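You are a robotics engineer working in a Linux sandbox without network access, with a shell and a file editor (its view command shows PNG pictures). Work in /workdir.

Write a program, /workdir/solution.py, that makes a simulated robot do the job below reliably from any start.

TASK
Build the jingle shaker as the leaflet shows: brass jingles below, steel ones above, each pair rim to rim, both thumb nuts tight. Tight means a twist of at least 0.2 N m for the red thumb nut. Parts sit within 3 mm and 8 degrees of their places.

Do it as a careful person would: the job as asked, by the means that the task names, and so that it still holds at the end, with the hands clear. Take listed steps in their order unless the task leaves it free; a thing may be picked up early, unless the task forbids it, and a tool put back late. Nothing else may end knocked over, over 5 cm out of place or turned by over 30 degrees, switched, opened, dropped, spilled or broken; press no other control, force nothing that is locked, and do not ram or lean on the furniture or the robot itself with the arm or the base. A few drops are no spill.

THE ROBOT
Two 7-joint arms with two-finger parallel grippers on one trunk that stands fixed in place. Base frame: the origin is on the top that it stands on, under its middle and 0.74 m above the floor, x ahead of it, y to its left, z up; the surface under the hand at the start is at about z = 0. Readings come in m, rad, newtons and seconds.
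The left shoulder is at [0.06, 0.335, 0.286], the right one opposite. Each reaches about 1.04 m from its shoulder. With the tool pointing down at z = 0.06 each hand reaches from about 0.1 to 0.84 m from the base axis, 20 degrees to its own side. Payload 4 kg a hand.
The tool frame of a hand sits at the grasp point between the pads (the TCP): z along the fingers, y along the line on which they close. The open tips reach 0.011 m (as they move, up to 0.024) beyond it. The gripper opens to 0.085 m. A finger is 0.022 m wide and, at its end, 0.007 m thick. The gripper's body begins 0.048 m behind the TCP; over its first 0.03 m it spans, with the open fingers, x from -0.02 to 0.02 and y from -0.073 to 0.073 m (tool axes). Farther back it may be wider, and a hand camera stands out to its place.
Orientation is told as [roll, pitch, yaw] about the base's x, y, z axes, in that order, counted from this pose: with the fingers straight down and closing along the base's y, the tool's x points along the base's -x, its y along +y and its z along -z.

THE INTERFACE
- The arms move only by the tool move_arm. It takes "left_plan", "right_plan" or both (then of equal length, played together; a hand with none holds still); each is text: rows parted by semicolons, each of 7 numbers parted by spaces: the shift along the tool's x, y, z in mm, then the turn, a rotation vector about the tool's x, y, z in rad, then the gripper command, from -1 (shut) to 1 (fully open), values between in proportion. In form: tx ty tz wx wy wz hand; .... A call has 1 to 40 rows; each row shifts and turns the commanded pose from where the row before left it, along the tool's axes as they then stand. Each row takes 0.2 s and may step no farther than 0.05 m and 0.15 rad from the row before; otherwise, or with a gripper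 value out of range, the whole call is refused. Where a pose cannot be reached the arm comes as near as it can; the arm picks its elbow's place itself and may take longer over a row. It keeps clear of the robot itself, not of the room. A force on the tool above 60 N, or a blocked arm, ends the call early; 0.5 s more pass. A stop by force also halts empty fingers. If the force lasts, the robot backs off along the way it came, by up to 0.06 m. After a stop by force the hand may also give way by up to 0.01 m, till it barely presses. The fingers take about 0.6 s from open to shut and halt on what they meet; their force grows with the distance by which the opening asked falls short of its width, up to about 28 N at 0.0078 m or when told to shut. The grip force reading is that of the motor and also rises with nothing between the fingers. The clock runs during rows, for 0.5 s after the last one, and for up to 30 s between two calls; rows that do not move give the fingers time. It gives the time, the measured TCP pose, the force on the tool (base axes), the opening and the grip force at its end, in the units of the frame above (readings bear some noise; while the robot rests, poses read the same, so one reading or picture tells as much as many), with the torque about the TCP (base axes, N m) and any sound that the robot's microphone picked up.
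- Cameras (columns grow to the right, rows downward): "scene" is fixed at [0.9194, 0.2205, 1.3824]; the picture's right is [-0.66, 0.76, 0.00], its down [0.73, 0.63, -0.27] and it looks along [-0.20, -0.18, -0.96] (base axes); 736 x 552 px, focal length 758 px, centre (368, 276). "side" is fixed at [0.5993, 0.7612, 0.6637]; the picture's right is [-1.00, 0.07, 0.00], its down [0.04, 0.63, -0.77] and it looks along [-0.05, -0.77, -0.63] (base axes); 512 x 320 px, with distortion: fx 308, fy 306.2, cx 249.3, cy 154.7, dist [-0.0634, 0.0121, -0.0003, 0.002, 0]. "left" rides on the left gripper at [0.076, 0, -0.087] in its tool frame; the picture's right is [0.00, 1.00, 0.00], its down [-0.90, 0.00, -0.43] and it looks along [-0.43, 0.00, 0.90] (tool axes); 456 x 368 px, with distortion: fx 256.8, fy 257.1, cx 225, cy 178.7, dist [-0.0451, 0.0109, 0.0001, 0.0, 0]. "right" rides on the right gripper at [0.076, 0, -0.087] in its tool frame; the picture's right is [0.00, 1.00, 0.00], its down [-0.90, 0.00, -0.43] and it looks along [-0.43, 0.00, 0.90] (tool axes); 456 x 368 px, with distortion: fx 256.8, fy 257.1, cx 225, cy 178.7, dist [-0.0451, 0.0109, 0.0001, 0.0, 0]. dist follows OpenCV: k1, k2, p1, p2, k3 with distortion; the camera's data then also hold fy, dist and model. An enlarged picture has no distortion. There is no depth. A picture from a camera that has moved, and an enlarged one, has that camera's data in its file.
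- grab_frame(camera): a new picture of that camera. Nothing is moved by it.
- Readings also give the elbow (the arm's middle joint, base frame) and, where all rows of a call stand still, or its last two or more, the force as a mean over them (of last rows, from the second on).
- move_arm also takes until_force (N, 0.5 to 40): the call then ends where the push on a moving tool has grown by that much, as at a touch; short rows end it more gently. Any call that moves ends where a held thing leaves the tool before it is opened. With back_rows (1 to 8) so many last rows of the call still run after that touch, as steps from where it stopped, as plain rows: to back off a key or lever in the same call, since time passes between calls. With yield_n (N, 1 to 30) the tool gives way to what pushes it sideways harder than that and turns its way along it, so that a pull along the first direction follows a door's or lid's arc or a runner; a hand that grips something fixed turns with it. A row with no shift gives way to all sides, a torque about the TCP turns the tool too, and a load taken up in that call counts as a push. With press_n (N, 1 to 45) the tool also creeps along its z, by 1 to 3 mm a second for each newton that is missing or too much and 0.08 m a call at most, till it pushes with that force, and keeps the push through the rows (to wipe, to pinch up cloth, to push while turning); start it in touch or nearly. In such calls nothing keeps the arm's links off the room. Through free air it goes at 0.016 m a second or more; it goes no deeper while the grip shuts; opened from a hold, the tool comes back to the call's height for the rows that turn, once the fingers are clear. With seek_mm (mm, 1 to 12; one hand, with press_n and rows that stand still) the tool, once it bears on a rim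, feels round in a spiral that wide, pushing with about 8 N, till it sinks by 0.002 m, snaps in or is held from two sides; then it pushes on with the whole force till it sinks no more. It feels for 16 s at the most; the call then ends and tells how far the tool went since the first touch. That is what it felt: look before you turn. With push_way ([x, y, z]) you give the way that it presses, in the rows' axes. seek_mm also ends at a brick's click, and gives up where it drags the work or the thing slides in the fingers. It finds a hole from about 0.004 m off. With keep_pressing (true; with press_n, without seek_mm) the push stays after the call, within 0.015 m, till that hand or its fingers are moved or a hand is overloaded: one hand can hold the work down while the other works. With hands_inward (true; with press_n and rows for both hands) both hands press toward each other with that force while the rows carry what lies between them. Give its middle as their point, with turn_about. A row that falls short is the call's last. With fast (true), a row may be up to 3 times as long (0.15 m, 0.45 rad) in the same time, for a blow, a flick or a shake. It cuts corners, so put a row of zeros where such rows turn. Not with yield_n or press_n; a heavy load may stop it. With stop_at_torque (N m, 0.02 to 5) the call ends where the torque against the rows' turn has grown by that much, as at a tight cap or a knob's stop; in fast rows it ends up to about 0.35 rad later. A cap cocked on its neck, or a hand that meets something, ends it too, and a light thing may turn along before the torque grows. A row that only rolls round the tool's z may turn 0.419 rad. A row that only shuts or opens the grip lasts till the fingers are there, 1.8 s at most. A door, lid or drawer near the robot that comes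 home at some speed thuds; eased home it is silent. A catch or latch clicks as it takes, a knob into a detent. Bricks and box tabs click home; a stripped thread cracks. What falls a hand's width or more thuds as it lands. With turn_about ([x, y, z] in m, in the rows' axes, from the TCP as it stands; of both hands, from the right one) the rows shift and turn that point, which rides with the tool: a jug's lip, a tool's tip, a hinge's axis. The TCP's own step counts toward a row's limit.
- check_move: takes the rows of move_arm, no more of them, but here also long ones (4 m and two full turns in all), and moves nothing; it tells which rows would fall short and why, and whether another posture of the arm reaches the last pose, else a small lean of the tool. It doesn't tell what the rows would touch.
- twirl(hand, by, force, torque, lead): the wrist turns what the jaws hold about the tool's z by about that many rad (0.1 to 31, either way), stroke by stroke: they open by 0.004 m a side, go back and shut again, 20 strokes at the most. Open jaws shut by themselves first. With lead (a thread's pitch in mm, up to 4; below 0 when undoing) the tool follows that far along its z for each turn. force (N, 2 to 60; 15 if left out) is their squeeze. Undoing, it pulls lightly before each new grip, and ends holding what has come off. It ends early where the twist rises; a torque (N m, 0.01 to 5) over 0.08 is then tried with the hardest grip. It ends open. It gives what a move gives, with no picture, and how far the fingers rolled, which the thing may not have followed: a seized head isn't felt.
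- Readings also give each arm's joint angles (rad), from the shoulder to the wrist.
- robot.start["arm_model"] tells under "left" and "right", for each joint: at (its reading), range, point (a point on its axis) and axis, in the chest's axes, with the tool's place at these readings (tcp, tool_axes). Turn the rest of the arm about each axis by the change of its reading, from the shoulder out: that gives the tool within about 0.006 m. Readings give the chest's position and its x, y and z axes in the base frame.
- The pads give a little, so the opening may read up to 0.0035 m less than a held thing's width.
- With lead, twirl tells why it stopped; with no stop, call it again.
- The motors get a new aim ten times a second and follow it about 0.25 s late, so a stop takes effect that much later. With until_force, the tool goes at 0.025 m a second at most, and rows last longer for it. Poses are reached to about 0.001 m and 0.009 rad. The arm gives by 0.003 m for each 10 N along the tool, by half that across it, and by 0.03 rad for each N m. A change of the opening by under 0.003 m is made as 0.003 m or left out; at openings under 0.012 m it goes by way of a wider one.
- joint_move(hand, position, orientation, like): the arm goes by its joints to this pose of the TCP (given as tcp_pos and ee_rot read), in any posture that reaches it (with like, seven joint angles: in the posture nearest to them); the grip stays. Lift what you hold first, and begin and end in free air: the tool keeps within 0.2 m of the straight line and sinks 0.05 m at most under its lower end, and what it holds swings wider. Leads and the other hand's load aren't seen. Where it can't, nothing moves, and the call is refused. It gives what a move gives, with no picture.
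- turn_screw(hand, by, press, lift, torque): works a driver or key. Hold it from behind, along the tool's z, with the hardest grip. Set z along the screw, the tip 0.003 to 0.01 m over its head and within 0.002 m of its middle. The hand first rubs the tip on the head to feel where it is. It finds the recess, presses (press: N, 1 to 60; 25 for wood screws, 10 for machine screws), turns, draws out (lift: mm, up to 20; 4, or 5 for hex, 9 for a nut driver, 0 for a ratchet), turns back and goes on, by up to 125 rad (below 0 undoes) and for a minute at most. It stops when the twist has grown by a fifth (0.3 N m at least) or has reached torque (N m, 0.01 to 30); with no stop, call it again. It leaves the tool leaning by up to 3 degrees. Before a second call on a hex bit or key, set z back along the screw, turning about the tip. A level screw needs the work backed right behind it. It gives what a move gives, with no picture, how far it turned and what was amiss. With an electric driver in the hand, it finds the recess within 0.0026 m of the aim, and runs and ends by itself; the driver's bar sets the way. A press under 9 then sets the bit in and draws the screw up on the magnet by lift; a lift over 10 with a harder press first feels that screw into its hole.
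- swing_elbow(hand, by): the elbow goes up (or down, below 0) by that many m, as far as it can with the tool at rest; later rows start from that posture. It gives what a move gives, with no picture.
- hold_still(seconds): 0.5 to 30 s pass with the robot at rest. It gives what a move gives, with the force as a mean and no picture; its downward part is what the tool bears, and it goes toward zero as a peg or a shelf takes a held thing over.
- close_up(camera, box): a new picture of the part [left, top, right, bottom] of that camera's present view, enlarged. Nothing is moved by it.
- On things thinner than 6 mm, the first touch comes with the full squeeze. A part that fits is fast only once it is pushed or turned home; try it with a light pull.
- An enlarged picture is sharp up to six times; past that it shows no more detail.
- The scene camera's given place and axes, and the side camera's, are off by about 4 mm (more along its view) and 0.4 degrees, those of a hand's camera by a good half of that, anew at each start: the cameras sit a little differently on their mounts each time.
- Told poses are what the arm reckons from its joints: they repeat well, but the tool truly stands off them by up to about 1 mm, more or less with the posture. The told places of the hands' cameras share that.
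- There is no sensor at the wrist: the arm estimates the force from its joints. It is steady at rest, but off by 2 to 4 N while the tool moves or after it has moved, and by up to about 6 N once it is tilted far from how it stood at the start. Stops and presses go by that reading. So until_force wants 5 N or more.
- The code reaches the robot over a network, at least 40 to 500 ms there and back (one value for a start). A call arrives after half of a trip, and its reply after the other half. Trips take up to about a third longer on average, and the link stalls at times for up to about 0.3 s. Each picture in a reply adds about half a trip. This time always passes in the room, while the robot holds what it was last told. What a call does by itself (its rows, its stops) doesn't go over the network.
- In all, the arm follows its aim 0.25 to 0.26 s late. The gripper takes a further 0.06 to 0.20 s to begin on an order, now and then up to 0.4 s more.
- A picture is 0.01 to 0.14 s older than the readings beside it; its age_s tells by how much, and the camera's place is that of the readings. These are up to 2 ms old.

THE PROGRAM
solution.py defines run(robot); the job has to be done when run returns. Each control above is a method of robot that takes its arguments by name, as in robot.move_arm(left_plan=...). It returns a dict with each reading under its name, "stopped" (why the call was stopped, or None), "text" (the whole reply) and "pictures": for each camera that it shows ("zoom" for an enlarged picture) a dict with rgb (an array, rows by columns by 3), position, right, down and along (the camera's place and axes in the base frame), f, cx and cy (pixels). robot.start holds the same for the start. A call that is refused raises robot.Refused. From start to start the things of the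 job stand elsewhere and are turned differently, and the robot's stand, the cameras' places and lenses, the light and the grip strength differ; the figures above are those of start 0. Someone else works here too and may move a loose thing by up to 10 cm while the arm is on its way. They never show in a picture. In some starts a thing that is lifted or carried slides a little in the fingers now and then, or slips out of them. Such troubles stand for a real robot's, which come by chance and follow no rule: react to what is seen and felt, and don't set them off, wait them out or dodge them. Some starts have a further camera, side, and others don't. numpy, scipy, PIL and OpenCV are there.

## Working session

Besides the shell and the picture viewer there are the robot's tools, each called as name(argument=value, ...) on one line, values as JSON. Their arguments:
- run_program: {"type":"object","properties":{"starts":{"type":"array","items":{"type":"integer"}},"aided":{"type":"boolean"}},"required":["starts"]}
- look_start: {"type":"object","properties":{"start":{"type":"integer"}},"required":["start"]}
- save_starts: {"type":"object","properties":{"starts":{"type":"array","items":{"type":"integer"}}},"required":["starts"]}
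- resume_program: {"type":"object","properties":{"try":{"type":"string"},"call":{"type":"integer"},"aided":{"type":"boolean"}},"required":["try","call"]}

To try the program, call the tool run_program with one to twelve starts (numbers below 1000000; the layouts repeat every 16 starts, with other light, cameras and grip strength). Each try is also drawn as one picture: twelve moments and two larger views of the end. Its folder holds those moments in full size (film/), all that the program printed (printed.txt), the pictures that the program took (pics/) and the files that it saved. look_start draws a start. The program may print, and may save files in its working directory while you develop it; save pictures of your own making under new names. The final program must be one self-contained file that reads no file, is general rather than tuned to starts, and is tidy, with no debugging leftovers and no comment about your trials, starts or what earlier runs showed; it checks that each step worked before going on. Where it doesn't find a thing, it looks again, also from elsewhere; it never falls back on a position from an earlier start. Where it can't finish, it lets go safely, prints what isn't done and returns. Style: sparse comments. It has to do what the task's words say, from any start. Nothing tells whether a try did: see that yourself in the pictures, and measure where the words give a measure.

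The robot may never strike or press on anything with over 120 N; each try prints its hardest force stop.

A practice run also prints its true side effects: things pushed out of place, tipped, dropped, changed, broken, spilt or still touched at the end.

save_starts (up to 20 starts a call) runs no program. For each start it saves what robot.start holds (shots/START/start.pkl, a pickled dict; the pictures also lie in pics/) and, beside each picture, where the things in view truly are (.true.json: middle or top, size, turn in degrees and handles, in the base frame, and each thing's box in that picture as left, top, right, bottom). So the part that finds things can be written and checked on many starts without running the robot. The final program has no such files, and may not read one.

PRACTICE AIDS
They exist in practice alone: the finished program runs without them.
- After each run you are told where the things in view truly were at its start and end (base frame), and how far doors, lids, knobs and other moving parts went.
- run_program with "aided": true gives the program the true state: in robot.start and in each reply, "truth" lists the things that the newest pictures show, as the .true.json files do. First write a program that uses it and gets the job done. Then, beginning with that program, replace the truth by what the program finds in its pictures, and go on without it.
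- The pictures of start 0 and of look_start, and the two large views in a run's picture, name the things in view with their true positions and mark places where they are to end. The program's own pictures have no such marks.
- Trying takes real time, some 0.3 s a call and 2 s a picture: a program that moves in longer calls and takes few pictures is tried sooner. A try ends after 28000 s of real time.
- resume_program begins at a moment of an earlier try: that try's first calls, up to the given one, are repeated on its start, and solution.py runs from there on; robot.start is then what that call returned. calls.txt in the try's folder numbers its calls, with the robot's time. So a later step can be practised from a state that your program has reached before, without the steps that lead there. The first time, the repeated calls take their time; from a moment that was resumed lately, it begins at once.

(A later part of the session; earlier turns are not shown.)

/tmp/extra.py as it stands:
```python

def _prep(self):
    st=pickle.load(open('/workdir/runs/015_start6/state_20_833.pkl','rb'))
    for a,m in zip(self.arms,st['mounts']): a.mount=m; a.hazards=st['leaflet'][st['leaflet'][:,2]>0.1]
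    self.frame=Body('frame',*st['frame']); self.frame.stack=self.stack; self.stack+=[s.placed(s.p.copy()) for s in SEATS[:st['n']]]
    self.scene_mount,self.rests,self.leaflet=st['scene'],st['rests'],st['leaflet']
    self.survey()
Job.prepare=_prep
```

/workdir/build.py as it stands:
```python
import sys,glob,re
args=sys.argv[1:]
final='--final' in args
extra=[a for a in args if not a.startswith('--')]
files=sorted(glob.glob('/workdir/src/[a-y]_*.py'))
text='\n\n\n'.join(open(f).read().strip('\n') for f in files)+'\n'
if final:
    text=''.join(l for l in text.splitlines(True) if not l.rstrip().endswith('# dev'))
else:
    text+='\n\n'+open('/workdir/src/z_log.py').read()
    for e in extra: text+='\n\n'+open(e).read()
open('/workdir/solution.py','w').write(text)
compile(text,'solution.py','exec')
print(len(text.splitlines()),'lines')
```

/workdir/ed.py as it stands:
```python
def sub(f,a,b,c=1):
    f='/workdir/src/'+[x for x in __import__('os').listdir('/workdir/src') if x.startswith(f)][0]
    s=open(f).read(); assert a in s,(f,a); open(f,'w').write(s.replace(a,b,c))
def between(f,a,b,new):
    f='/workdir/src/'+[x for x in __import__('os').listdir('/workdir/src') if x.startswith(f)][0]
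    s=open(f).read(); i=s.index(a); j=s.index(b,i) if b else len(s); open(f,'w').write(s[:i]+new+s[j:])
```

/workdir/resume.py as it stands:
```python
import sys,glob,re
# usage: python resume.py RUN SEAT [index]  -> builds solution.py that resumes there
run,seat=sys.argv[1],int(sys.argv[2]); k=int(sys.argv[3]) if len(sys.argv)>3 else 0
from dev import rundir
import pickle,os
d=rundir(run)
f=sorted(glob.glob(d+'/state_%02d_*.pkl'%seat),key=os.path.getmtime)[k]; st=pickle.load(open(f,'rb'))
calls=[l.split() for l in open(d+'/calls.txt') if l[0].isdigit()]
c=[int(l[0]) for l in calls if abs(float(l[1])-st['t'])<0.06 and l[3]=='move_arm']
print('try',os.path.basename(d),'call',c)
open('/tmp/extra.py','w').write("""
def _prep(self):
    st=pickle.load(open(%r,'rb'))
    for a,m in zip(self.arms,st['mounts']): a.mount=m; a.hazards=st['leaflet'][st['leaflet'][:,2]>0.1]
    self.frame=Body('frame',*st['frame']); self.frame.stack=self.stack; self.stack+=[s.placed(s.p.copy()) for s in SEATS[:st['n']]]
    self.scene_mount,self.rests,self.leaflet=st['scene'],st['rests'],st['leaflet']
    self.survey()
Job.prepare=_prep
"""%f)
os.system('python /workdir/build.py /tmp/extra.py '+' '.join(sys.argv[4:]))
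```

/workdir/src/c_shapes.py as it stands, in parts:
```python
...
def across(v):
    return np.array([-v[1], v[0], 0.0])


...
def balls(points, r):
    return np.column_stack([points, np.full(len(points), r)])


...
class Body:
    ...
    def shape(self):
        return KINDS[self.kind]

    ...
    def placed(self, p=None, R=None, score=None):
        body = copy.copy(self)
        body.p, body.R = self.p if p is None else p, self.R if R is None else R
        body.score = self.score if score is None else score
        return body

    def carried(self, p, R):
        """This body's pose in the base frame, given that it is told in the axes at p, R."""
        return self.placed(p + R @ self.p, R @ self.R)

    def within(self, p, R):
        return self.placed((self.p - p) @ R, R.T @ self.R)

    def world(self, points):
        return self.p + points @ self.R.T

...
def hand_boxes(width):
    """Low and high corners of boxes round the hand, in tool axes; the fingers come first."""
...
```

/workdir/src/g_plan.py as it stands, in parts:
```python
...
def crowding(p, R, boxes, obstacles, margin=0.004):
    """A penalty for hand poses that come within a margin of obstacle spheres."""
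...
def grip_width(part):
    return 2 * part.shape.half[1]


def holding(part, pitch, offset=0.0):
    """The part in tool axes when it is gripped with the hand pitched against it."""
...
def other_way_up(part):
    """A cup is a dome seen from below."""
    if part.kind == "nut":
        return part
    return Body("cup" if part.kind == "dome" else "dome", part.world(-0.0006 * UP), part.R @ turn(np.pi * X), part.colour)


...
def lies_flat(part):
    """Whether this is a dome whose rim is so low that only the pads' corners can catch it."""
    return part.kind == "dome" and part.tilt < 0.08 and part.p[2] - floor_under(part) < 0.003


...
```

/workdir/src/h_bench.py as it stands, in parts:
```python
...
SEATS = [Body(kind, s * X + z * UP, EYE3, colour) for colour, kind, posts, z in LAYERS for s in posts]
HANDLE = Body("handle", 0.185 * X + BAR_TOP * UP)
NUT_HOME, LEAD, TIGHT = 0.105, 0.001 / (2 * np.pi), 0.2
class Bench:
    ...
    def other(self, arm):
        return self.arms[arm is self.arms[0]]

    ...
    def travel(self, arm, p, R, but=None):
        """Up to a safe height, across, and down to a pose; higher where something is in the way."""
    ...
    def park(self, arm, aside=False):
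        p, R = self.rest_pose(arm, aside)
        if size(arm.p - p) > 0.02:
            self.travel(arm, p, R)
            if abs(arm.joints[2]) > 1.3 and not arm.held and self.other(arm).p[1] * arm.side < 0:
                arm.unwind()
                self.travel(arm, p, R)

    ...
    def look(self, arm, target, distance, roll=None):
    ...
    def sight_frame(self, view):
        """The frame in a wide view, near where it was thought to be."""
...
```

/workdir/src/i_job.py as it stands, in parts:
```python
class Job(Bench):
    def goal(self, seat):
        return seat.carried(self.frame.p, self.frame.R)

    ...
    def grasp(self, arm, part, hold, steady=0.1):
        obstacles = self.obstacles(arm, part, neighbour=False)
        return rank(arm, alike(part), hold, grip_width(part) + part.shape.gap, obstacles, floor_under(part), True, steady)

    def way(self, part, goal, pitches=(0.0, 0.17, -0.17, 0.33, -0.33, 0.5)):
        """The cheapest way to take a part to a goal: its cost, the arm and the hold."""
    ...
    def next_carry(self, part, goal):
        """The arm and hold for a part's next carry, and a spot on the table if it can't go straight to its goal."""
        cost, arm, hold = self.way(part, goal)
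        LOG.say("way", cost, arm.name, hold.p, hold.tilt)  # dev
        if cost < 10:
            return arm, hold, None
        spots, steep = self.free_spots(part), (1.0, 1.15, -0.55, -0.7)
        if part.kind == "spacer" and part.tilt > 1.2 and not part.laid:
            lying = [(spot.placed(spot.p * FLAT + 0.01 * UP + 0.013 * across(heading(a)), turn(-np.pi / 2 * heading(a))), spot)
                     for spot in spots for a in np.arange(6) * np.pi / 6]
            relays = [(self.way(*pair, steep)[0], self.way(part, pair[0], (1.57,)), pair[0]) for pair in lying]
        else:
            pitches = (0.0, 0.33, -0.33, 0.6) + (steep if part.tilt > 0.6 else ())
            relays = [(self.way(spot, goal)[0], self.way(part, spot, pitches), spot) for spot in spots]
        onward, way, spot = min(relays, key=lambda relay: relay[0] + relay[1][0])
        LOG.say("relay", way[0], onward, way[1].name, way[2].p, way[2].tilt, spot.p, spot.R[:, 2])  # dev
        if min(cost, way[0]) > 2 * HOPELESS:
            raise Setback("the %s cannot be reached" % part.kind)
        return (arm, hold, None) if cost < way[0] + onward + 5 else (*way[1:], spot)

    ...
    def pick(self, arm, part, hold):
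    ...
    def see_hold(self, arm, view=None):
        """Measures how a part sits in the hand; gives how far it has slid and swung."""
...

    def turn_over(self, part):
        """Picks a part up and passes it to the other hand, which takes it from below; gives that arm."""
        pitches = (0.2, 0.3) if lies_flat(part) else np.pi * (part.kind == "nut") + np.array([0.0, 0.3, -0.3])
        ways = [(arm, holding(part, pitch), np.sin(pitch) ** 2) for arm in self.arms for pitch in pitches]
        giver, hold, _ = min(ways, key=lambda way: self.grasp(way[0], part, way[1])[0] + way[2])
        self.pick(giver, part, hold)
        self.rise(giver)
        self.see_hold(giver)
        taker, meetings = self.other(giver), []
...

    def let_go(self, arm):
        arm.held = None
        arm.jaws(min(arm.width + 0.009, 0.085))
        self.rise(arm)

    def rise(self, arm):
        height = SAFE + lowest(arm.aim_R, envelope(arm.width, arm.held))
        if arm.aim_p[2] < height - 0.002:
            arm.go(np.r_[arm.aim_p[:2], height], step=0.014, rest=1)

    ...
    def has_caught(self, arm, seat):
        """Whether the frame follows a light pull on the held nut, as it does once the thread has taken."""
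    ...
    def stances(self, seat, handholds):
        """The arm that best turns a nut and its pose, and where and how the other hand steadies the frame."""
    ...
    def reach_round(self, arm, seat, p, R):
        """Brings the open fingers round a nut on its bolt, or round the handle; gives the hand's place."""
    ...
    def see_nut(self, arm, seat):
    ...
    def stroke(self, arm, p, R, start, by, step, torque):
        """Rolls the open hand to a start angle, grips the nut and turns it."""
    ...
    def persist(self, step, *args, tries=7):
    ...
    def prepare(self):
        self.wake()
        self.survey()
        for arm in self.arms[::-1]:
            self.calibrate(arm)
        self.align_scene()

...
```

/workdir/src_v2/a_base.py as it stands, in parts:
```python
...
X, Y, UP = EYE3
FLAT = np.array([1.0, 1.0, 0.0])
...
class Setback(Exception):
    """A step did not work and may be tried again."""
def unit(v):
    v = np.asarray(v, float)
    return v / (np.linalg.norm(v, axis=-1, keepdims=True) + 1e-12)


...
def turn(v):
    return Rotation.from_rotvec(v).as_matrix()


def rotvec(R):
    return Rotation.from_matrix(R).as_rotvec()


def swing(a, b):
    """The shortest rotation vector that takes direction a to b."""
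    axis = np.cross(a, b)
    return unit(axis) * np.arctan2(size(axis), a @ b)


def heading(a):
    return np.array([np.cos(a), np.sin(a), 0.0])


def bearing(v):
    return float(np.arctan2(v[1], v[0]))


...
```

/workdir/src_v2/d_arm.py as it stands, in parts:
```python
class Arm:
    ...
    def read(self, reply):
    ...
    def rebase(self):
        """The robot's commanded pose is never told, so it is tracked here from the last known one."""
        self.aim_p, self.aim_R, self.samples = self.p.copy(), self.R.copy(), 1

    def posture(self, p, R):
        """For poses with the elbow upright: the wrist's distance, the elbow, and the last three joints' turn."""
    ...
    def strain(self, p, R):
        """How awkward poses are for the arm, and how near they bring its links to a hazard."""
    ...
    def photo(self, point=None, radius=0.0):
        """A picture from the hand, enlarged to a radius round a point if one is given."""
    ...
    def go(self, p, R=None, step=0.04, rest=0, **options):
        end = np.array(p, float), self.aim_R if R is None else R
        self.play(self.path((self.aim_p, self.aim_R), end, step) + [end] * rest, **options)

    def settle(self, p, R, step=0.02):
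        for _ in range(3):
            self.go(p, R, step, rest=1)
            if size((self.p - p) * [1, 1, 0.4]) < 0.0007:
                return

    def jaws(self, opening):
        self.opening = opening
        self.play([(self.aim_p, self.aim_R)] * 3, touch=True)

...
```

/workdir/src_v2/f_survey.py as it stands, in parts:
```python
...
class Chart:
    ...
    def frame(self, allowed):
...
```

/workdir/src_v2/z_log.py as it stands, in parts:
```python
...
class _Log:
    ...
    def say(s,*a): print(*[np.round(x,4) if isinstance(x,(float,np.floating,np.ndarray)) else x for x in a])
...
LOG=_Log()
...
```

```bash
cd /workdir && python - <<'E'
from ed import *
between('i_','    def turn_over(','    def let_go(','''    def meeting(self, giver, hold):
        """Poses in which the two hands face each other, fingers crosswise, with the held part between them."""
        options, away = [], giver.held.R[:, 2] * np.sign(giver.held.R[2, 2])
        for x, angle, sign in itertools.product((0.5, 0.56), np.arange(24) * np.pi / 12, (-1, 1)):
            R = turn(angle * Y) @ turn(swing(away, -giver.side * Y))
            p, wide = [x, 0.0, 0.32] - R @ giver.held.p, sign * unit(R[:, 1] * [1, 0, 1])
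            S = np.column_stack([wide, np.cross(giver.side * Y, wide), giver.side * Y])
            poses = (p, R), (other_way_up(giver.held.carried(p, R)).p - S @ hold.p, S)
            options.append((sum(arm.strain(q, T) + crowding(q[None], T[None], hand_boxes(0.06), balls(self.leaflet, 0.04))[0]
                                for arm, (q, T) in zip((giver, self.other(giver)), poses)), poses))
        LOG.say("NOTE meeting", min(o[0] for o in options))  # dev
        return min(options, key=lambda option: option[0])[1]

    def turn_over(self, part):
        """Picks a part up and passes it to the other hand, which takes it from its underside; gives that arm."""
        pitches = (0.2, 0.3) if lies_flat(part) else np.pi * (part.kind == "nut") + np.array([0.0, 0.3, -0.3])
        ways = [(arm, holding(part, pitch), np.sin(pitch) ** 2) for arm in self.arms for pitch in pitches]
        giver, hold, _ = min(ways, key=lambda way: self.grasp(way[0], part, way[1])[0] + way[2])
        self.pick(giver, part, hold)
        self.rise(giver)
        self.see_hold(giver)
        taker, hold = self.other(giver), holding(other_way_up(giver.held), 0.0)
        (p, R), (q, S) = self.meeting(giver, hold)
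        self.travel(giver, p - 0.08 * R[:, 2], R)
        taker.opening = grip_width(part) + 0.02
        self.travel(taker, q - 0.08 * S[:, 2], S)
        giver.settle(p, R)
        taker.go(q, S, 0.005, rest=1, until_force=15)
        taker.jaws(0.0)
        if abs(taker.width - grip_width(part)) < 0.0035:
            giver.held, taker.held = None, hold
        free = giver if taker.held else taker
        free.jaws(grip_width(part) + 0.02)
        for arm in (free, self.other(free)):
            arm.go(arm.aim_p - 0.08 * arm.aim_R[:, 2], step=0.02)
        if free is taker:
            raise Setback("the other hand missed the %s" % part.kind)
        return taker

''')
sub('i_','''        if part.kind == "spacer" and part.tilt > 1.2 and not part.laid:
            lying = [(spot.placed(spot.p * FLAT + 0.01 * UP + 0.013 * across(heading(a)), turn(-np.pi / 2 * heading(a))), spot)
                     for spot in spots for a in np.arange(6) * np.pi / 6]
''','''        if part.kind in ("spacer", "nut") and part.tilt > 1.2 and not part.laid:
            lying = [(spot.placed(spot.p * FLAT + part.shape.half[0] * UP + part.shape.below / 2 * across(heading(a)),
                                  turn(-np.pi / 2 * heading(a))), spot)
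                     for spot in spots for a in np.arange(6 if part.kind == "spacer" else 12) * np.pi / 6]
''')
E
cat > /tmp/exp.py <<'E'
def _build(self):
    self.prepare()
    near=None
    far=self.stack[-1]
    def angle(arm):
        nut=self.see_nut(arm,far); return (-bearing(nut.R[:,0])+bearing(self.frame.R[:,0]))%(np.pi/5), nut
    arm=self.stances(far,[HANDLE])[0]
    self.look(arm,self.frame.world(0.05*UP),0.26); self.frame=self.sight_frame(arm.photo(self.frame.world(0.05*UP),0.15))
    arm,(p,R),handhold,hp=self.stances(far,[HANDLE]); helper=self.other(arm); self.park(arm)
    # pull test on the nut that rests on its bolt
    p1=self.reach_round(arm,far,p,R); arm.jaws(0.0); arm.held=self.goal(far).within(arm.p,arm.R)
    c=self.has_caught(arm,far); print('CAUGHT',c)
    if not c: arm.go(p1,step=0.002,rest=1,touch=True,until_force=12)
    self.let_go(arm); self.park(arm)
    self.reach_round(helper,handhold,*hp); helper.jaws(0.0)
    p=self.reach_round(arm,far,p,R)
    turned=0
    while turned<33:
        self.stroke(arm,p-turned*LEAD*UP,R,-1.2,2.4,0.41,0.6); turned+=2.4
    p=p-0.0055*UP
    def probe(tag,by,step,thr):
        self.stroke(arm,p,R,-by/2,by,step,thr); st,held=arm.stopped,arm.torque[2]; got=rotvec(R.T@arm.R)[2]+by/2
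        arm.jaws(arm.width+0.009); tw=held-arm.torque[2]; a,n=angle(arm)
        print('PROBE',tag,'by',by,'got %.3f'%got,'thr',thr,'stopped',bool(st),'twist %.2f'%tw,'angle %.3f'%a,'z %.1f'%(n.p[2]*1000)); return st,tw
    for k in range(30):
        st,tw=probe('approach',0.3,0.04,0.08)
        if st and tw>0.03 or tw>0.09: break
    for thr in (0.1,0.13,0.16,0.2,0.25,0.3):
        probe('slow',0.15,0.015,thr)
    for thr in (0.25,0.3,1.0):
        probe('mid',0.6,0.08,thr)
    for k in range(2):
        probe('quick',1.6,0.41,2.0)
    for tq in (0.25,0.5):
        r=self.robot.twirl(hand=arm.name,by=1.0,force=60,torque=tq,lead=1.0); arm.read(r); arm.rebase(); print(r['text'][-700:])
        a,n=angle(arm); print('PROBE twirl',tq,'angle %.3f'%a)
    self.rise(arm)
    for a in (arm,):
        print('elbow',a.elbow,a.posture(a.p,a.R)[1],a.p)
        r=self.robot.swing_elbow(hand=a.name,by=0.2); a.read(r); print(r['text'][-400:]); print('elbow',a.elbow,a.posture(a.p,a.R)[1],a.p)
        a.go(a.aim_p+0.02*UP,rest=1)
    self.let_go(helper)
    self.persist(self.mount,SEATS[19],tries=2)
Job.build=_build
E
python resume.py 17.12 19 0 /tmp/exp.py
```

```text
1743 lines
try 017_start12 call [511]
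```

resume_program(try="017_start12", call=511)

```text
start 12: the program ran to its end; ended at 1134 s after 274 calls; force stops 0; side effects: none; picture: runs/018_start12/film.png
truly, at the start (base frame, m): shaker frame middle [0.457, -0.162, 0.051], turned 173.0 degrees; brass jingle middle [0.628, -0.417, 0.025], turned -177.0 degrees; brass jingle middle [0.624, -0.341, 0.025], turned -177.0 degrees; brass jingle middle [0.62, -0.265, 0.025], turned -177.0 degrees; brass jingle middle [0.552, -0.421, 0.021], turned -177.0 degrees; brass jingle middle [0.548, -0.345, 0.021], turned -177.0 degrees; brass jingle middle [0.544, -0.269, 0.021], turned -177.0 degrees; shaker spacer middle [0.63, 0.082, 0.013], turned 132.0 degrees; shaker spacer middle [0.698, 0.187, 0.013], turned -171.0 degrees; yellow shaker rail middle [0.523, 0.297, 0.026], turned 178.0 degrees; steel jingle middle [0.476, -0.425, 0.025], turned -177.0 degrees; steel jingle middle [0.472, -0.349, 0.025], turned -177.0 degrees; steel jingle middle [0.468, -0.273, 0.025], turned -177.0 degrees; steel jingle middle [0.4, -0.428, 0.021], turned -177.0 degrees; steel jingle middle [0.396, -0.353, 0.021], turned -177.0 degrees; steel jingle middle [0.392, -0.277, 0.021], turned -177.0 degrees
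truly, at the end (base frame, m): shaker frame middle [0.456, -0.163, 0.051], turned 173.0 degrees; brass jingle middle [0.446, -0.162, 0.021], turned -175.0 degrees; brass jingle middle [0.5, -0.169, 0.021], turned 177.0 degrees; brass jingle middle [0.556, -0.175, 0.021], turned 175.0 degrees; brass jingle middle [0.446, -0.162, 0.026], turned 178.0 degrees; brass jingle middle [0.5, -0.169, 0.026], turned 177.0 degrees; brass jingle middle [0.555, -0.175, 0.026], turned -173.0 degrees; shaker spacer middle [0.393, -0.156, 0.031], turned 126.0 degrees; shaker spacer middle [0.607, -0.18, 0.067], turned -176.0 degrees; yellow shaker rail middle [0.501, -0.168, 0.049], turned 173.0 degrees; steel jingle middle [0.446, -0.162, 0.057], turned -169.0 degrees; steel jingle middle [0.501, -0.169, 0.057], turned 177.0 degrees; steel jingle middle [0.556, -0.175, 0.057], turned 177.0 degrees; steel jingle middle [0.445, -0.162, 0.062], turned 176.0 degrees; steel jingle middle [0.501, -0.169, 0.062], turned 177.0 degrees; steel jingle middle [0.555, -0.174, 0.062], turned 177.0 degrees
0.   1.3] [ 3  1 -2] F [-1.   0.2  4. ] Tz 0.16 w 0.0264 20.1 q [-0.4  0.5 -0.8  2.2  0.1  0.4  0.8] ed 114 gap 76  
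  FIT hold #53 nut red score 0.96 [ 393.7 -155.4  111. ] d [-0.1 -0.9 -2.3] tilt 0.5 
NOT ON False 0.0025 0.0058
    r 1117.9 [ 0.3918 -0.1609  0.1357] e [-0.5 -0.1  0.1] [ 2 -1 -4] F [ 0.3 -0.8 -1.3] Tz -0.14 w 0.0264 19.8 q [-0.4  0.5 -0.8  2.2  0.1  0.4  0.8] ed 114 gap 76  
NOTE caught 54 0.7394 0.4954
    r 1119.1 [ 0.3913 -0.161   0.1572] e [-1.  -0.2 -0.1] [ 2 -1 -4] F [ 1.5  1.1 -1.6] Tz -0.07 w 0.0264 20.0 q [-0.5  0.4 -0.9  2.2  0.1  0.5  0.9] ed 111 gap 77  
  travel right [ 0.3849 -0.1852  0.1573] cost 0.0 1
    r 1120.1 [ 0.3848 -0.1853  0.1571] e [-0.1 -0.1 -0.2] [3 2 0] F [0.9 1.5 0.1] Tz -0.1 w 0.0264 19.7 q [-0.6  0.4 -0.9  2.2  0.1  0.5  0.9] ed 109 gap 77  
    r 1121.1 [ 0.385  -0.1851  0.1572] e [ 0.1  0.1 -0.1] [3 2 2] F [0.8 1.5 0.1] Tz -0.11 w 0.0264 19.8 q [-0.6  0.4 -0.9  2.2  0.1  0.5  0.9] ed 108 gap 77  
  FIT sight_frame #55 frame None score 0.86 [ 500.  -167.6   -0. ] d [-2.7 -0.5 -0. ] tilt 0.0 yaw 173.54
  FIT hold #56 nut red score 0.94 [ 386.6 -180.2  140. ] d [-0.1 -0.3 -0.5] tilt 0.6 
  FIT post #57 frame None score 0.84 [ 500.1 -167.7   -0. ] d [-2.5 -0.7  0. ] tilt 0.0 yaw 173.55
    r 1122.5 [ 0.3912 -0.1604  0.1577] e [0.1 0.  0.4] [-2  5 -5] F [-0.3 -0.7  0.6] Tz 0.01 w 0.0264 20.1 q [-0.4  0.4 -0.9  2.2  0.1  0.5  0.8] ed 103 gap 76  
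    r 1123.9 [ 0.3906 -0.1608  0.136 ] e [-0.5 -0.4 -0.2] [-1  5  4] F [1.  0.  1.5] Tz 0.08 w 0.0264 19.2 q [-0.4  0.4 -0.8  2.2  0.1  0.4  0.8] ed 107 gap 76  
    r 1125.5 [ 0.3912 -0.1607  0.1293] e [ 0.1 -0.3  0.1] [-1  3  3] F [0.4 0.8 1.2] Tz 0.02 w 0.0264 19.6 q [-0.4  0.4 -0.8  2.2  0.1  0.4  0.8] ed 108 gap 76  
  FIT hold #58 nut red score 0.97 [ 392.6 -155.7  112.5] d [-0.3  0.2  0.4] tilt 0.5 
    r 1127.0 [ 0.3912 -0.1608  0.1294] e [ 0.1 -0.4  0.2] [-1  3  3] F [0.1 0.6 1.4] Tz 0.0 w 0.0356 0.1 q [-0.4  0.4 -0.8  2.2  0.1  0.4  0.8] ed 108 gap 76  
    r 1128.0 [ 0.3911 -0.161   0.1429] e [-0.  -0.6  0.4] [-1  3  3] F [-0.3  0.7 -0.4] Tz -0.2 w 0.0356 0.0 q [-0.4  0.4 -0.8  2.2  0.1  0.4  0.8] ed 106 gap 76  
  FIT seat #59 nut red score 0.97 [ 392.9 -155.6  110.9] d [ 0.1  0.1 -0.9] tilt 0.4 
  travel right [ 0.47 -0.42  0.39] cost 0.0 1
    r 1133.7 [ 0.4692 -0.4202  0.3905] e [-0.8 -0.2  0.5] [ 2  0 -1] F [ 0.7  0.3 -0.1] Tz 0.12 w 0.0356 0.0 q [-0.6  0.3 -0.5  1.3  0.1  1.6 -0.1] ed 43 gap 77  
Not done. Parts not put on: red nut. Nuts not tight: 2.
```

```bash
cd /workdir; grep -v "^    [lr] \|travel\|FIT nut" runs/018_start12/printed.txt | cut -c1-260; grep -n -B8 -A6 "^CAUGHT" runs/018_start12/printed.txt | cut -c1-200
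```

```text
survey False (0.7716755867004395, array([ 0.5025, -0.1625,  0.    ]), 3.025) True
loose red 0.71 (0.358 0.267);
stances [(0.2, 'right', 'handle'), (7.3, 'right', 'handle'), (7.7, 'right', 'handle')]
  FIT sight_frame #1 frame None score 0.79 [ 503.2 -167.3   -0. ] d [ 0.2 -0.4 -0. ] tilt 0.0 yaw 173.23
stances [(0.2, 'right', 'handle'), (6.6, 'right', 'handle'), (7.7, 'right', 'handle')]
NOTE caught 3 0.8196 0.5996
CAUGHT False
PROBE approach by 0.3 got 0.044 thr 0.08 stopped True twist -0.02 angle 0.157 z 105.7
PROBE approach by 0.3 got 0.299 thr 0.08 stopped False twist 0.03 angle 0.452 z 105.5
PROBE approach by 0.3 got 0.020 thr 0.08 stopped True twist -0.02 angle 0.476 z 105.6
PROBE approach by 0.3 got 0.049 thr 0.08 stopped True twist -0.01 angle 0.528 z 105.7
PROBE approach by 0.3 got 0.297 thr 0.08 stopped False twist -0.13 angle 0.185 z 105.5
PROBE approach by 0.3 got 0.037 thr 0.08 stopped True twist -0.02 angle 0.243 z 105.7
PROBE approach by 0.3 got 0.302 thr 0.08 stopped False twist 0.02 angle 0.543 z 105.4
PROBE approach by 0.3 got 0.074 thr 0.08 stopped True twist 0.00 angle 0.624 z 105.1
PROBE approach by 0.3 got 0.105 thr 0.08 stopped True twist 0.02 angle 0.100 z 105.3
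PROBE approach by 0.3 got 0.168 thr 0.08 stopped True twist -0.05 angle 0.275 z 105.5
PROBE approach by 0.3 got 0.299 thr 0.08 stopped False twist 0.00 angle 0.576 z 105.3
PROBE approach by 0.3 got 0.027 thr 0.08 stopped True twist -0.02 angle 0.613 z 105.3
PROBE approach by 0.3 got 0.298 thr 0.08 stopped False twist 0.02 angle 0.285 z 105.3
PROBE approach by 0.3 got 0.292 thr 0.08 stopped False twist 0.01 angle 0.585 z 105.3
PROBE approach by 0.3 got 0.296 thr 0.08 stopped False twist -0.01 angle 0.258 z 105.1
PROBE approach by 0.3 got 0.091 thr 0.08 stopped True twist -0.03 angle 0.366 z 105.5
PROBE approach by 0.3 got 0.120 thr 0.08 stopped True twist 0.00 angle 0.479 z 105.4
PROBE approach by 0.3 got 0.046 thr 0.08 stopped True twist -0.03 angle 0.535 z 105.1
PROBE approach by 0.3 got 0.297 thr 0.08 stopped False twist 0.02 angle 0.198 z 105.1
PROBE approach by 0.3 got 0.285 thr 0.08 stopped True twist -0.05 angle 0.486 z 105.1
PROBE approach by 0.3 got 0.301 thr 0.08 stopped False twist 0.08 angle 0.151 z 105.2
PROBE approach by 0.3 got 0.257 thr 0.08 stopped True twist -0.08 angle 0.408 z 105.1
PROBE approach by 0.3 got 0.023 thr 0.08 stopped True twist -0.09 angle 0.393 z 104.8
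PROBE approach by 0.3 got 0.006 thr 0.08 stopped True twist -0.07 angle 0.387 z 105.0
PROBE approach by 0.3 got 0.011 thr 0.08 stopped True twist -0.09 angle 0.388 z 105.0
PROBE approach by 0.3 got 0.002 thr 0.08 stopped True twist -0.11 angle 0.383 z 104.9
PROBE approach by 0.3 got -0.003 thr 0.08 stopped True twist -0.02 angle 0.376 z 105.0
PROBE approach by 0.3 got 0.006 thr 0.08 stopped True twist -0.11 angle 0.383 z 105.0
PROBE approach by 0.3 got 0.009 thr 0.08 stopped True twist -0.09 angle 0.384 z 105.0
PROBE approach by 0.3 got 0.009 thr 0.08 stopped True twist -0.09 angle 0.382 z 105.0
PROBE slow by 0.15 got 0.004 thr 0.1 stopped True twist -0.09 angle 0.391 z 105.1
PROBE slow by 0.15 got 0.004 thr 0.13 stopped True twist -0.07 angle 0.400 z 105.1
PROBE slow by 0.15 got 0.138 thr 0.16 stopped False twist 0.15 angle 0.536 z 105.1
PROBE slow by 0.15 got 0.119 thr 0.2 stopped True twist -0.09 angle 0.539 z 105.0
PROBE slow by 0.15 got 0.144 thr 0.25 stopped False twist 0.17 angle 0.551 z 105.3
PROBE slow by 0.15 got 0.140 thr 0.3 stopped False twist 0.15 angle 0.558 z 105.2
PROBE mid by 0.6 got 0.042 thr 0.25 stopped True twist -0.10 angle 0.009 z 105.2
PROBE mid by 0.6 got 0.589 thr 0.3 stopped False twist 0.18 angle 0.042 z 104.8
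PROBE mid by 0.6 got 0.589 thr 1.0 stopped False twist 0.15 angle 0.049 z 104.8
PROBE quick by 1.6 got 1.595 thr 2.0 stopped False twist -0.04 angle 0.062 z 105.0
PROBE quick by 1.6 got 1.593 thr 2.0 stopped False twist 0.08 angle 0.078 z 105.0
 0.26, -0.21]
left_width: 0.0281
left_grip_force: 19.6
left_joint angles: [1.342, 0.829, 0.271, 1.641, -0.038, 0.592, -1.018]
left_elbow: [0.136, 0.0279, 0.569]
right_tcp_pos: [0.6102, -0.1804, 0.1201]
right_ee_rot: [-0.002, 0.0, 2.615]
right_contact_force: [-0.4, -0.3, -0.8]
right_mean force: [-0.54, -0.3, -0.72]
right_wrist_torque: [0.19, -0.23, 0.04]
right_width: 0.0409
right_grip_force: 0.0
right_joint angles: [0.344, 0.782, 0.154, 1.309, -0.126, 1.059, -0.7]
right_elbow: [0.341, -0.2352, 0.584]
chest position: [0.0, -0.0002, 0.2858]
chest axes: [[1.0, 0.0, 0.0], [0.0, 1.0, 0.0], [0.0, 0.0, 1.0]]
fingers rolled: 0.14
strokes: 2
stopped: the twist at the wrist rose to the torque asked for
PROBE twirl 0.25 angle 0.021
_mean force: [0.67, 1.95, -0.6]
left_wrist_torque: [-0.25, -0.09, -0.11]
left_width: 0.0281
left_grip_force: 19.7
left_joint angles: [1.342, 0.829, 0.271, 1.641, -0.037, 0.592, -1.018]
left_elbow: [0.136, 0.0279, 0.569]
right_tcp_pos: [0.6099, -0.1805, 0.1202]
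right_ee_rot: [-0.005, 0.0, 1.62]
right_contact_force: [-1.3, -1.8, -0.8]
right_mean force: [-1.29, -1.84, -0.82]
right_wrist_torque: [0.25, -0.37, 0.06]
right_width: 0.0409
right_grip_force: 0.0
right_joint angles: [0.478, 0.798, 0.403, 1.323, -0.325, 1.08, -1.555]
right_elbow: [0.331, -0.1962, 0.578]
chest position: [0.0, -0.0002, 0.2858]
chest axes: [[1.0, 0.0, 0.0], [0.0, 1.0, 0.0], [0.0, 0.0, 1.0]]
fingers rolled: 0.995
strokes: 1
PROBE twirl 0.5 angle 0.053
elbow [ 0.325  -0.1991  0.585 ] [ 0.3384 -0.2564  0.5916] [ 0.6101 -0.1802  0.1394]
19]
right_contact_force: [-0.1, -0.1, -1.1]
right_wrist_torque: [0.04, -0.07, 0.0]
right_width: 0.0356
right_grip_force: 0.2
right_joint angles: [0.38, 0.759, 0.222, 1.295, -0.169, 1.1, -1.665]
right_elbow: [0.3318, -0.2271, 0.5899]
right hand out of reach, approached as far as the arm can: row 1
chest position: [0.0, -0.0002, 0.2858]
chest axes: [[1.0, 0.0, 0.0], [0.0, 1.0, 0.0], [0.0, 0.0, 1.0]]
elbow [ 0.3318 -0.2271  0.5899] [ 0.3392 -0.2565  0.5909] [ 0.6104 -0.1805  0.139 ]
  FIT inspect #48 nut red score 0.94 [353.9 267.6  18.1] d [ 1.7 -0.  -7.2] tilt 44.6 
way 2.1848 right [0.0013 0.     0.0138] 2.8116
  FIT before pick #49 nut red score 0.84 [353.1 267.3  17.1] d [-0.9 -0.3 -1.2] tilt 42.9 
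  FIT sight_frame #50 frame None score 0.85 [ 502.4 -166.9   -0. ] d [-0.8  0.4 -0. ] tilt 0.0 yaw 173.31
  FIT hold #51 nut red score 0.92 [ 384.5 -179.   138.1] d [-0.4 -0.  -1.2] tilt 0.9 
  FIT post #52 frame None score 0.83 [ 502.6 -167.1   -0. ] d [-0.6  0.3  0. ] tilt 0.0 yaw 173.33
  FIT hold #53 nut red score 0.96 [ 393.7 -155.4  111. ] d [-0.1 -0.9 -2.3] tilt 0.5 
NOT ON False 0.0025 0.0058
NOTE caught 54 0.7394 0.4954
  FIT sight_frame #55 frame None score 0.86 [ 500.  -167.6   -0. ] d [-2.7 -0.5 -0. ] tilt 0.0 yaw 173.54
  FIT hold #56 nut red score 0.94 [ 386.6 -180.2  140. ] d [-0.1 -0.3 -0.5] tilt 0.6 
  FIT post #57 frame None score 0.84 [ 500.1 -167.7   -0. ] d [-2.5 -0.7  0. ] tilt 0.0 yaw 173.55
  FIT hold #58 nut red score 0.97 [ 392.6 -155.7  112.5] d [-0.3  0.2  0.4] tilt 0.5 
  FIT seat #59 nut red score 0.97 [ 392.9 -155.6  110.9] d [ 0.1  0.1 -0.9] tilt 0.4 
Not done. Parts not put on: red nut. Nuts not tight: 2.
14-    r 702.4 [ 0.6102 -0.1795  0.1544] e [-0.2  0.5 -1. ] [ 3 -1  3] F [-0.2 -0.6 -0.7] Tz -0.12 w 0.0389 0.0 q [ 0.1  0.8 -0.3  1.2  0.2  1.2 -0. ] ed 53 gap 68  
15-    r 703.3 [ 0.6103 -0.1797  0.1559] e [-0.1  0.3  0.5] [ 3 -1  1] F [-0.5 -0.6 -1.2] Tz -0.17 w 0.0389 0.0 q [ 0.1  0.8 -0.3  1.2  0.2  1.2 -0. ] ed 53 gap 68  
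16-  FIT nut #2 nut red score 0.92 [ 610.4 -180.4  111. ] d [ 0.1 -0.3 -0.8] tilt 0.4 
17-    r 704.6 [ 0.6106 -0.1804  0.1419] e [ 0.2 -0.  -0.8] [2 1 1] F [-0.7 -0.7  1.1] Tz 0.09 w 0.0389 0.1 q [ 0.1  0.8 -0.3  1.3  0.2  1.1 -0. ] ed 54 gap 68  
18-    r 706.3 [ 0.6106 -0.1808  0.1245] e [ 0.2 -0.4 -0.2] [2 1 1] F [ 0.3 -0.3  0.4] Tz 0.07 w 0.0389 0.1 q [ 0.1  0.8 -0.3  1.3  0.3  1.1 -0. ] ed 54 gap 68  
19-    r 707.9 [ 0.6106 -0.1806  0.1245] e [ 0.2 -0.2 -0.2] [2 1 1] F [0.6 0.  0.2] Tz 0.06 w 0.0264 20.0 q [ 0.1  0.8 -0.3  1.3  0.3  1.1 -0. ] ed 54 gap 68  
20-    r 709.0 [ 0.6102 -0.1812  0.1322] e [-0.4 -0.6 -0.3] [ 3 -1  1] F [ 1.2 -0.1 -1.2] Tz -0.21 w 0.0264 20.0 q [ 0.1  0.8 -0.3  1.3  0.3  1.1 -0. ] ed 54 gap 68  
21-NOTE caught 3 0.8196 0.5996
22:CAUGHT False
23-    r 710.7 [ 0.6101 -0.1802  0.1245] e [-0.3  0.2 -0.2] [2 1 1] F [ 1.9 -0.2 -0.5] Tz 0.11 w 0.0264 19.5 q [ 0.1  0.8 -0.3  1.3  0.3  1.1 -0. ] ed 54 gap 68  
24-    r 712.0 [ 0.6101 -0.1802  0.1245] e [-0.3  0.2 -0.2] [2 1 1] F [ 1.6 -0.2 -0.7] Tz 0.12 w 0.0356 0.1 q [ 0.1  0.8 -0.3  1.3  0.3  1.1 -0. ] ed 54 gap 68  
25-    r 713.2 [ 0.6106 -0.1798  0.1397] e [ 0.2  0.6 -0.1] [2 1 1] F [ 0.5 -0.8 -3.5] Tz -0.04 w 0.0356 0.0 q [ 0.1  0.8 -0.3  1.3  0.2  1.1 -0. ] ed 53 gap 68  
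26-  travel right [ 0.47 -0.42  0.39] cost 0.0 1
27-    r 715.8 [ 0.4697 -0.4196  0.3902] e [-0.3  0.4  0.2] [ 0  1 -2] F [ 0.2  0.4 -1.1] Tz 0.13 w 0.0356 0.0 q [-0.3  0.3 -0.2  1.3  0.   1.6 -0. ] ed 14 gap 76  
28-  travel left [ 0.316  -0.1451  0.0568] cost 0.0 1
```

```bash
cd /workdir && ls && wc -l src/* && cat build.py ed.py resume.py rep.py
```

```text
build.py
c1.py
c2.py
dev.py
dry.py
ed.py
layouts.pkl
lib0.py
mem.sh
mont.py
ov.py
pics
rep.py
resume.py
runs
s.py
shots
sol.py
solution.py
src
src_v1
src_v2
start0
t1.py
t2.py
t3.py
t4.py
vis.py
   81 src/a_base.py
  156 src/b_view.py
  215 src/c_shapes.py
  161 src/d_arm.py
   78 src/e_locate.py
  125 src/f_survey.py
  113 src/g_plan.py
  197 src/h_bench.py
  515 src/i_job.py
   28 src/z_log.py
 1669 total
import sys,glob,re
args=sys.argv[1:]
final='--final' in args
extra=[a for a in args if not a.startswith('--')]
files=sorted(glob.glob('/workdir/src/[a-y]_*.py'))
text='\n\n\n'.join(open(f).read().strip('\n') for f in files)+'\n'
if final:
    text=''.join(l for l in text.splitlines(True) if not l.rstrip().endswith('# dev'))
else:
    text+='\n\n'+open('/workdir/src/z_log.py').read()
    for e in extra: text+='\n\n'+open(e).read()
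open('/workdir/solution.py','w').write(text)
compile(text,'solution.py','exec')
print(len(text.splitlines()),'lines')
def sub(f,a,b,c=1):
    f='/workdir/src/'+[x for x in __import__('os').listdir('/workdir/src') if x.startswith(f)][0]
    s=open(f).read(); assert a in s,(f,a); open(f,'w').write(s.replace(a,b,c))
def between(f,a,b,new):
    f='/workdir/src/'+[x for x in __import__('os').listdir('/workdir/src') if x.startswith(f)][0]
    s=open(f).read(); i=s.index(a); j=s.index(b,i) if b else len(s); open(f,'w').write(s[:i]+new+s[j:])
import sys,glob,re
# usage: python resume.py RUN SEAT [index]  -> builds solution.py that resumes there
run,seat=sys.argv[1],int(sys.argv[2]); k=int(sys.argv[3]) if len(sys.argv)>3 else 0
from dev import rundir
import pickle,os
d=rundir(run)
f=sorted(glob.glob(d+'/state_%02d_*.pkl'%seat),key=os.path.getmtime)[k]; st=pickle.load(open(f,'rb'))
calls=[l.split() for l in open(d+'/calls.txt') if l[0].isdigit()]
c=[int(l[0]) for l in calls if abs(float(l[1])-st['t'])<0.06 and l[3]=='move_arm']
print('try',os.path.basename(d),'call',c)
open('/tmp/extra.py','w').write("""
def _prep(self):
    st=pickle.load(open(%r,'rb'))
    for a,m in zip(self.arms,st['mounts']): a.mount=m; a.hazards=st['leaflet'][st['leaflet'][:,2]>0.1]
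    self.frame=Body('frame',*st['frame']); self.frame.stack=self.stack; self.stack+=[s.placed(s.p.copy()) for s in SEATS[:st['n']]]
    self.scene_mount,self.rests,self.leaflet=st['scene'],st['rests'],st['leaflet']
    self.survey()
Job.prepare=_prep
"""%f)
os.system('python /workdir/build.py /tmp/extra.py '+' '.join(sys.argv[4:]))
import sys,glob,re
import numpy as np
for d in sorted(sum([glob.glob('/workdir/runs/%03d_*'%int(a)) for a in sys.argv[1:]],[])):
    L=open(d+'/printed.txt').read().splitlines(); print('=====',d.split('/')[-1],'|',L[-1][:100])
    seat=''; gaps=[]; low={}
    for i,l in enumerate(L):
        if l.startswith('==='): seat=l[4:28].split('[')[0]
        m=re.search(r'gap (-?\d+)',l)
        if m and l.startswith('    '): gaps.append((int(m.group(1)),i+1))
        m=re.match(r'  FIT (\S+(?: pick)?) #\S+ (\S+) \S+ score (\S+)',l)
        if m and m.group(1)!='rival': low.setdefault(m.group(1),[]).append(float(m.group(3)))
        m=re.search(r'travel .* cost (\S+)',l)
        if re.search(r'Setback|NOT ON|STUCK|relay|leant|hardest|sound|Traceback|Error|survey True|NOTE',l) or (m and float(m.group(1))>5) or (l.startswith('    ') and re.search(r'gap -?\d+ \w',l)):
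            if l.startswith('    '): l=l[:14]+l[l.index(' gap'):]
            print('%5d %-22s'%(i+1,seat),l.strip()[:170])
    print('  min gap',min(gaps),'lowest scores',{k:sorted(v)[:2] for k,v in low.items()})
```

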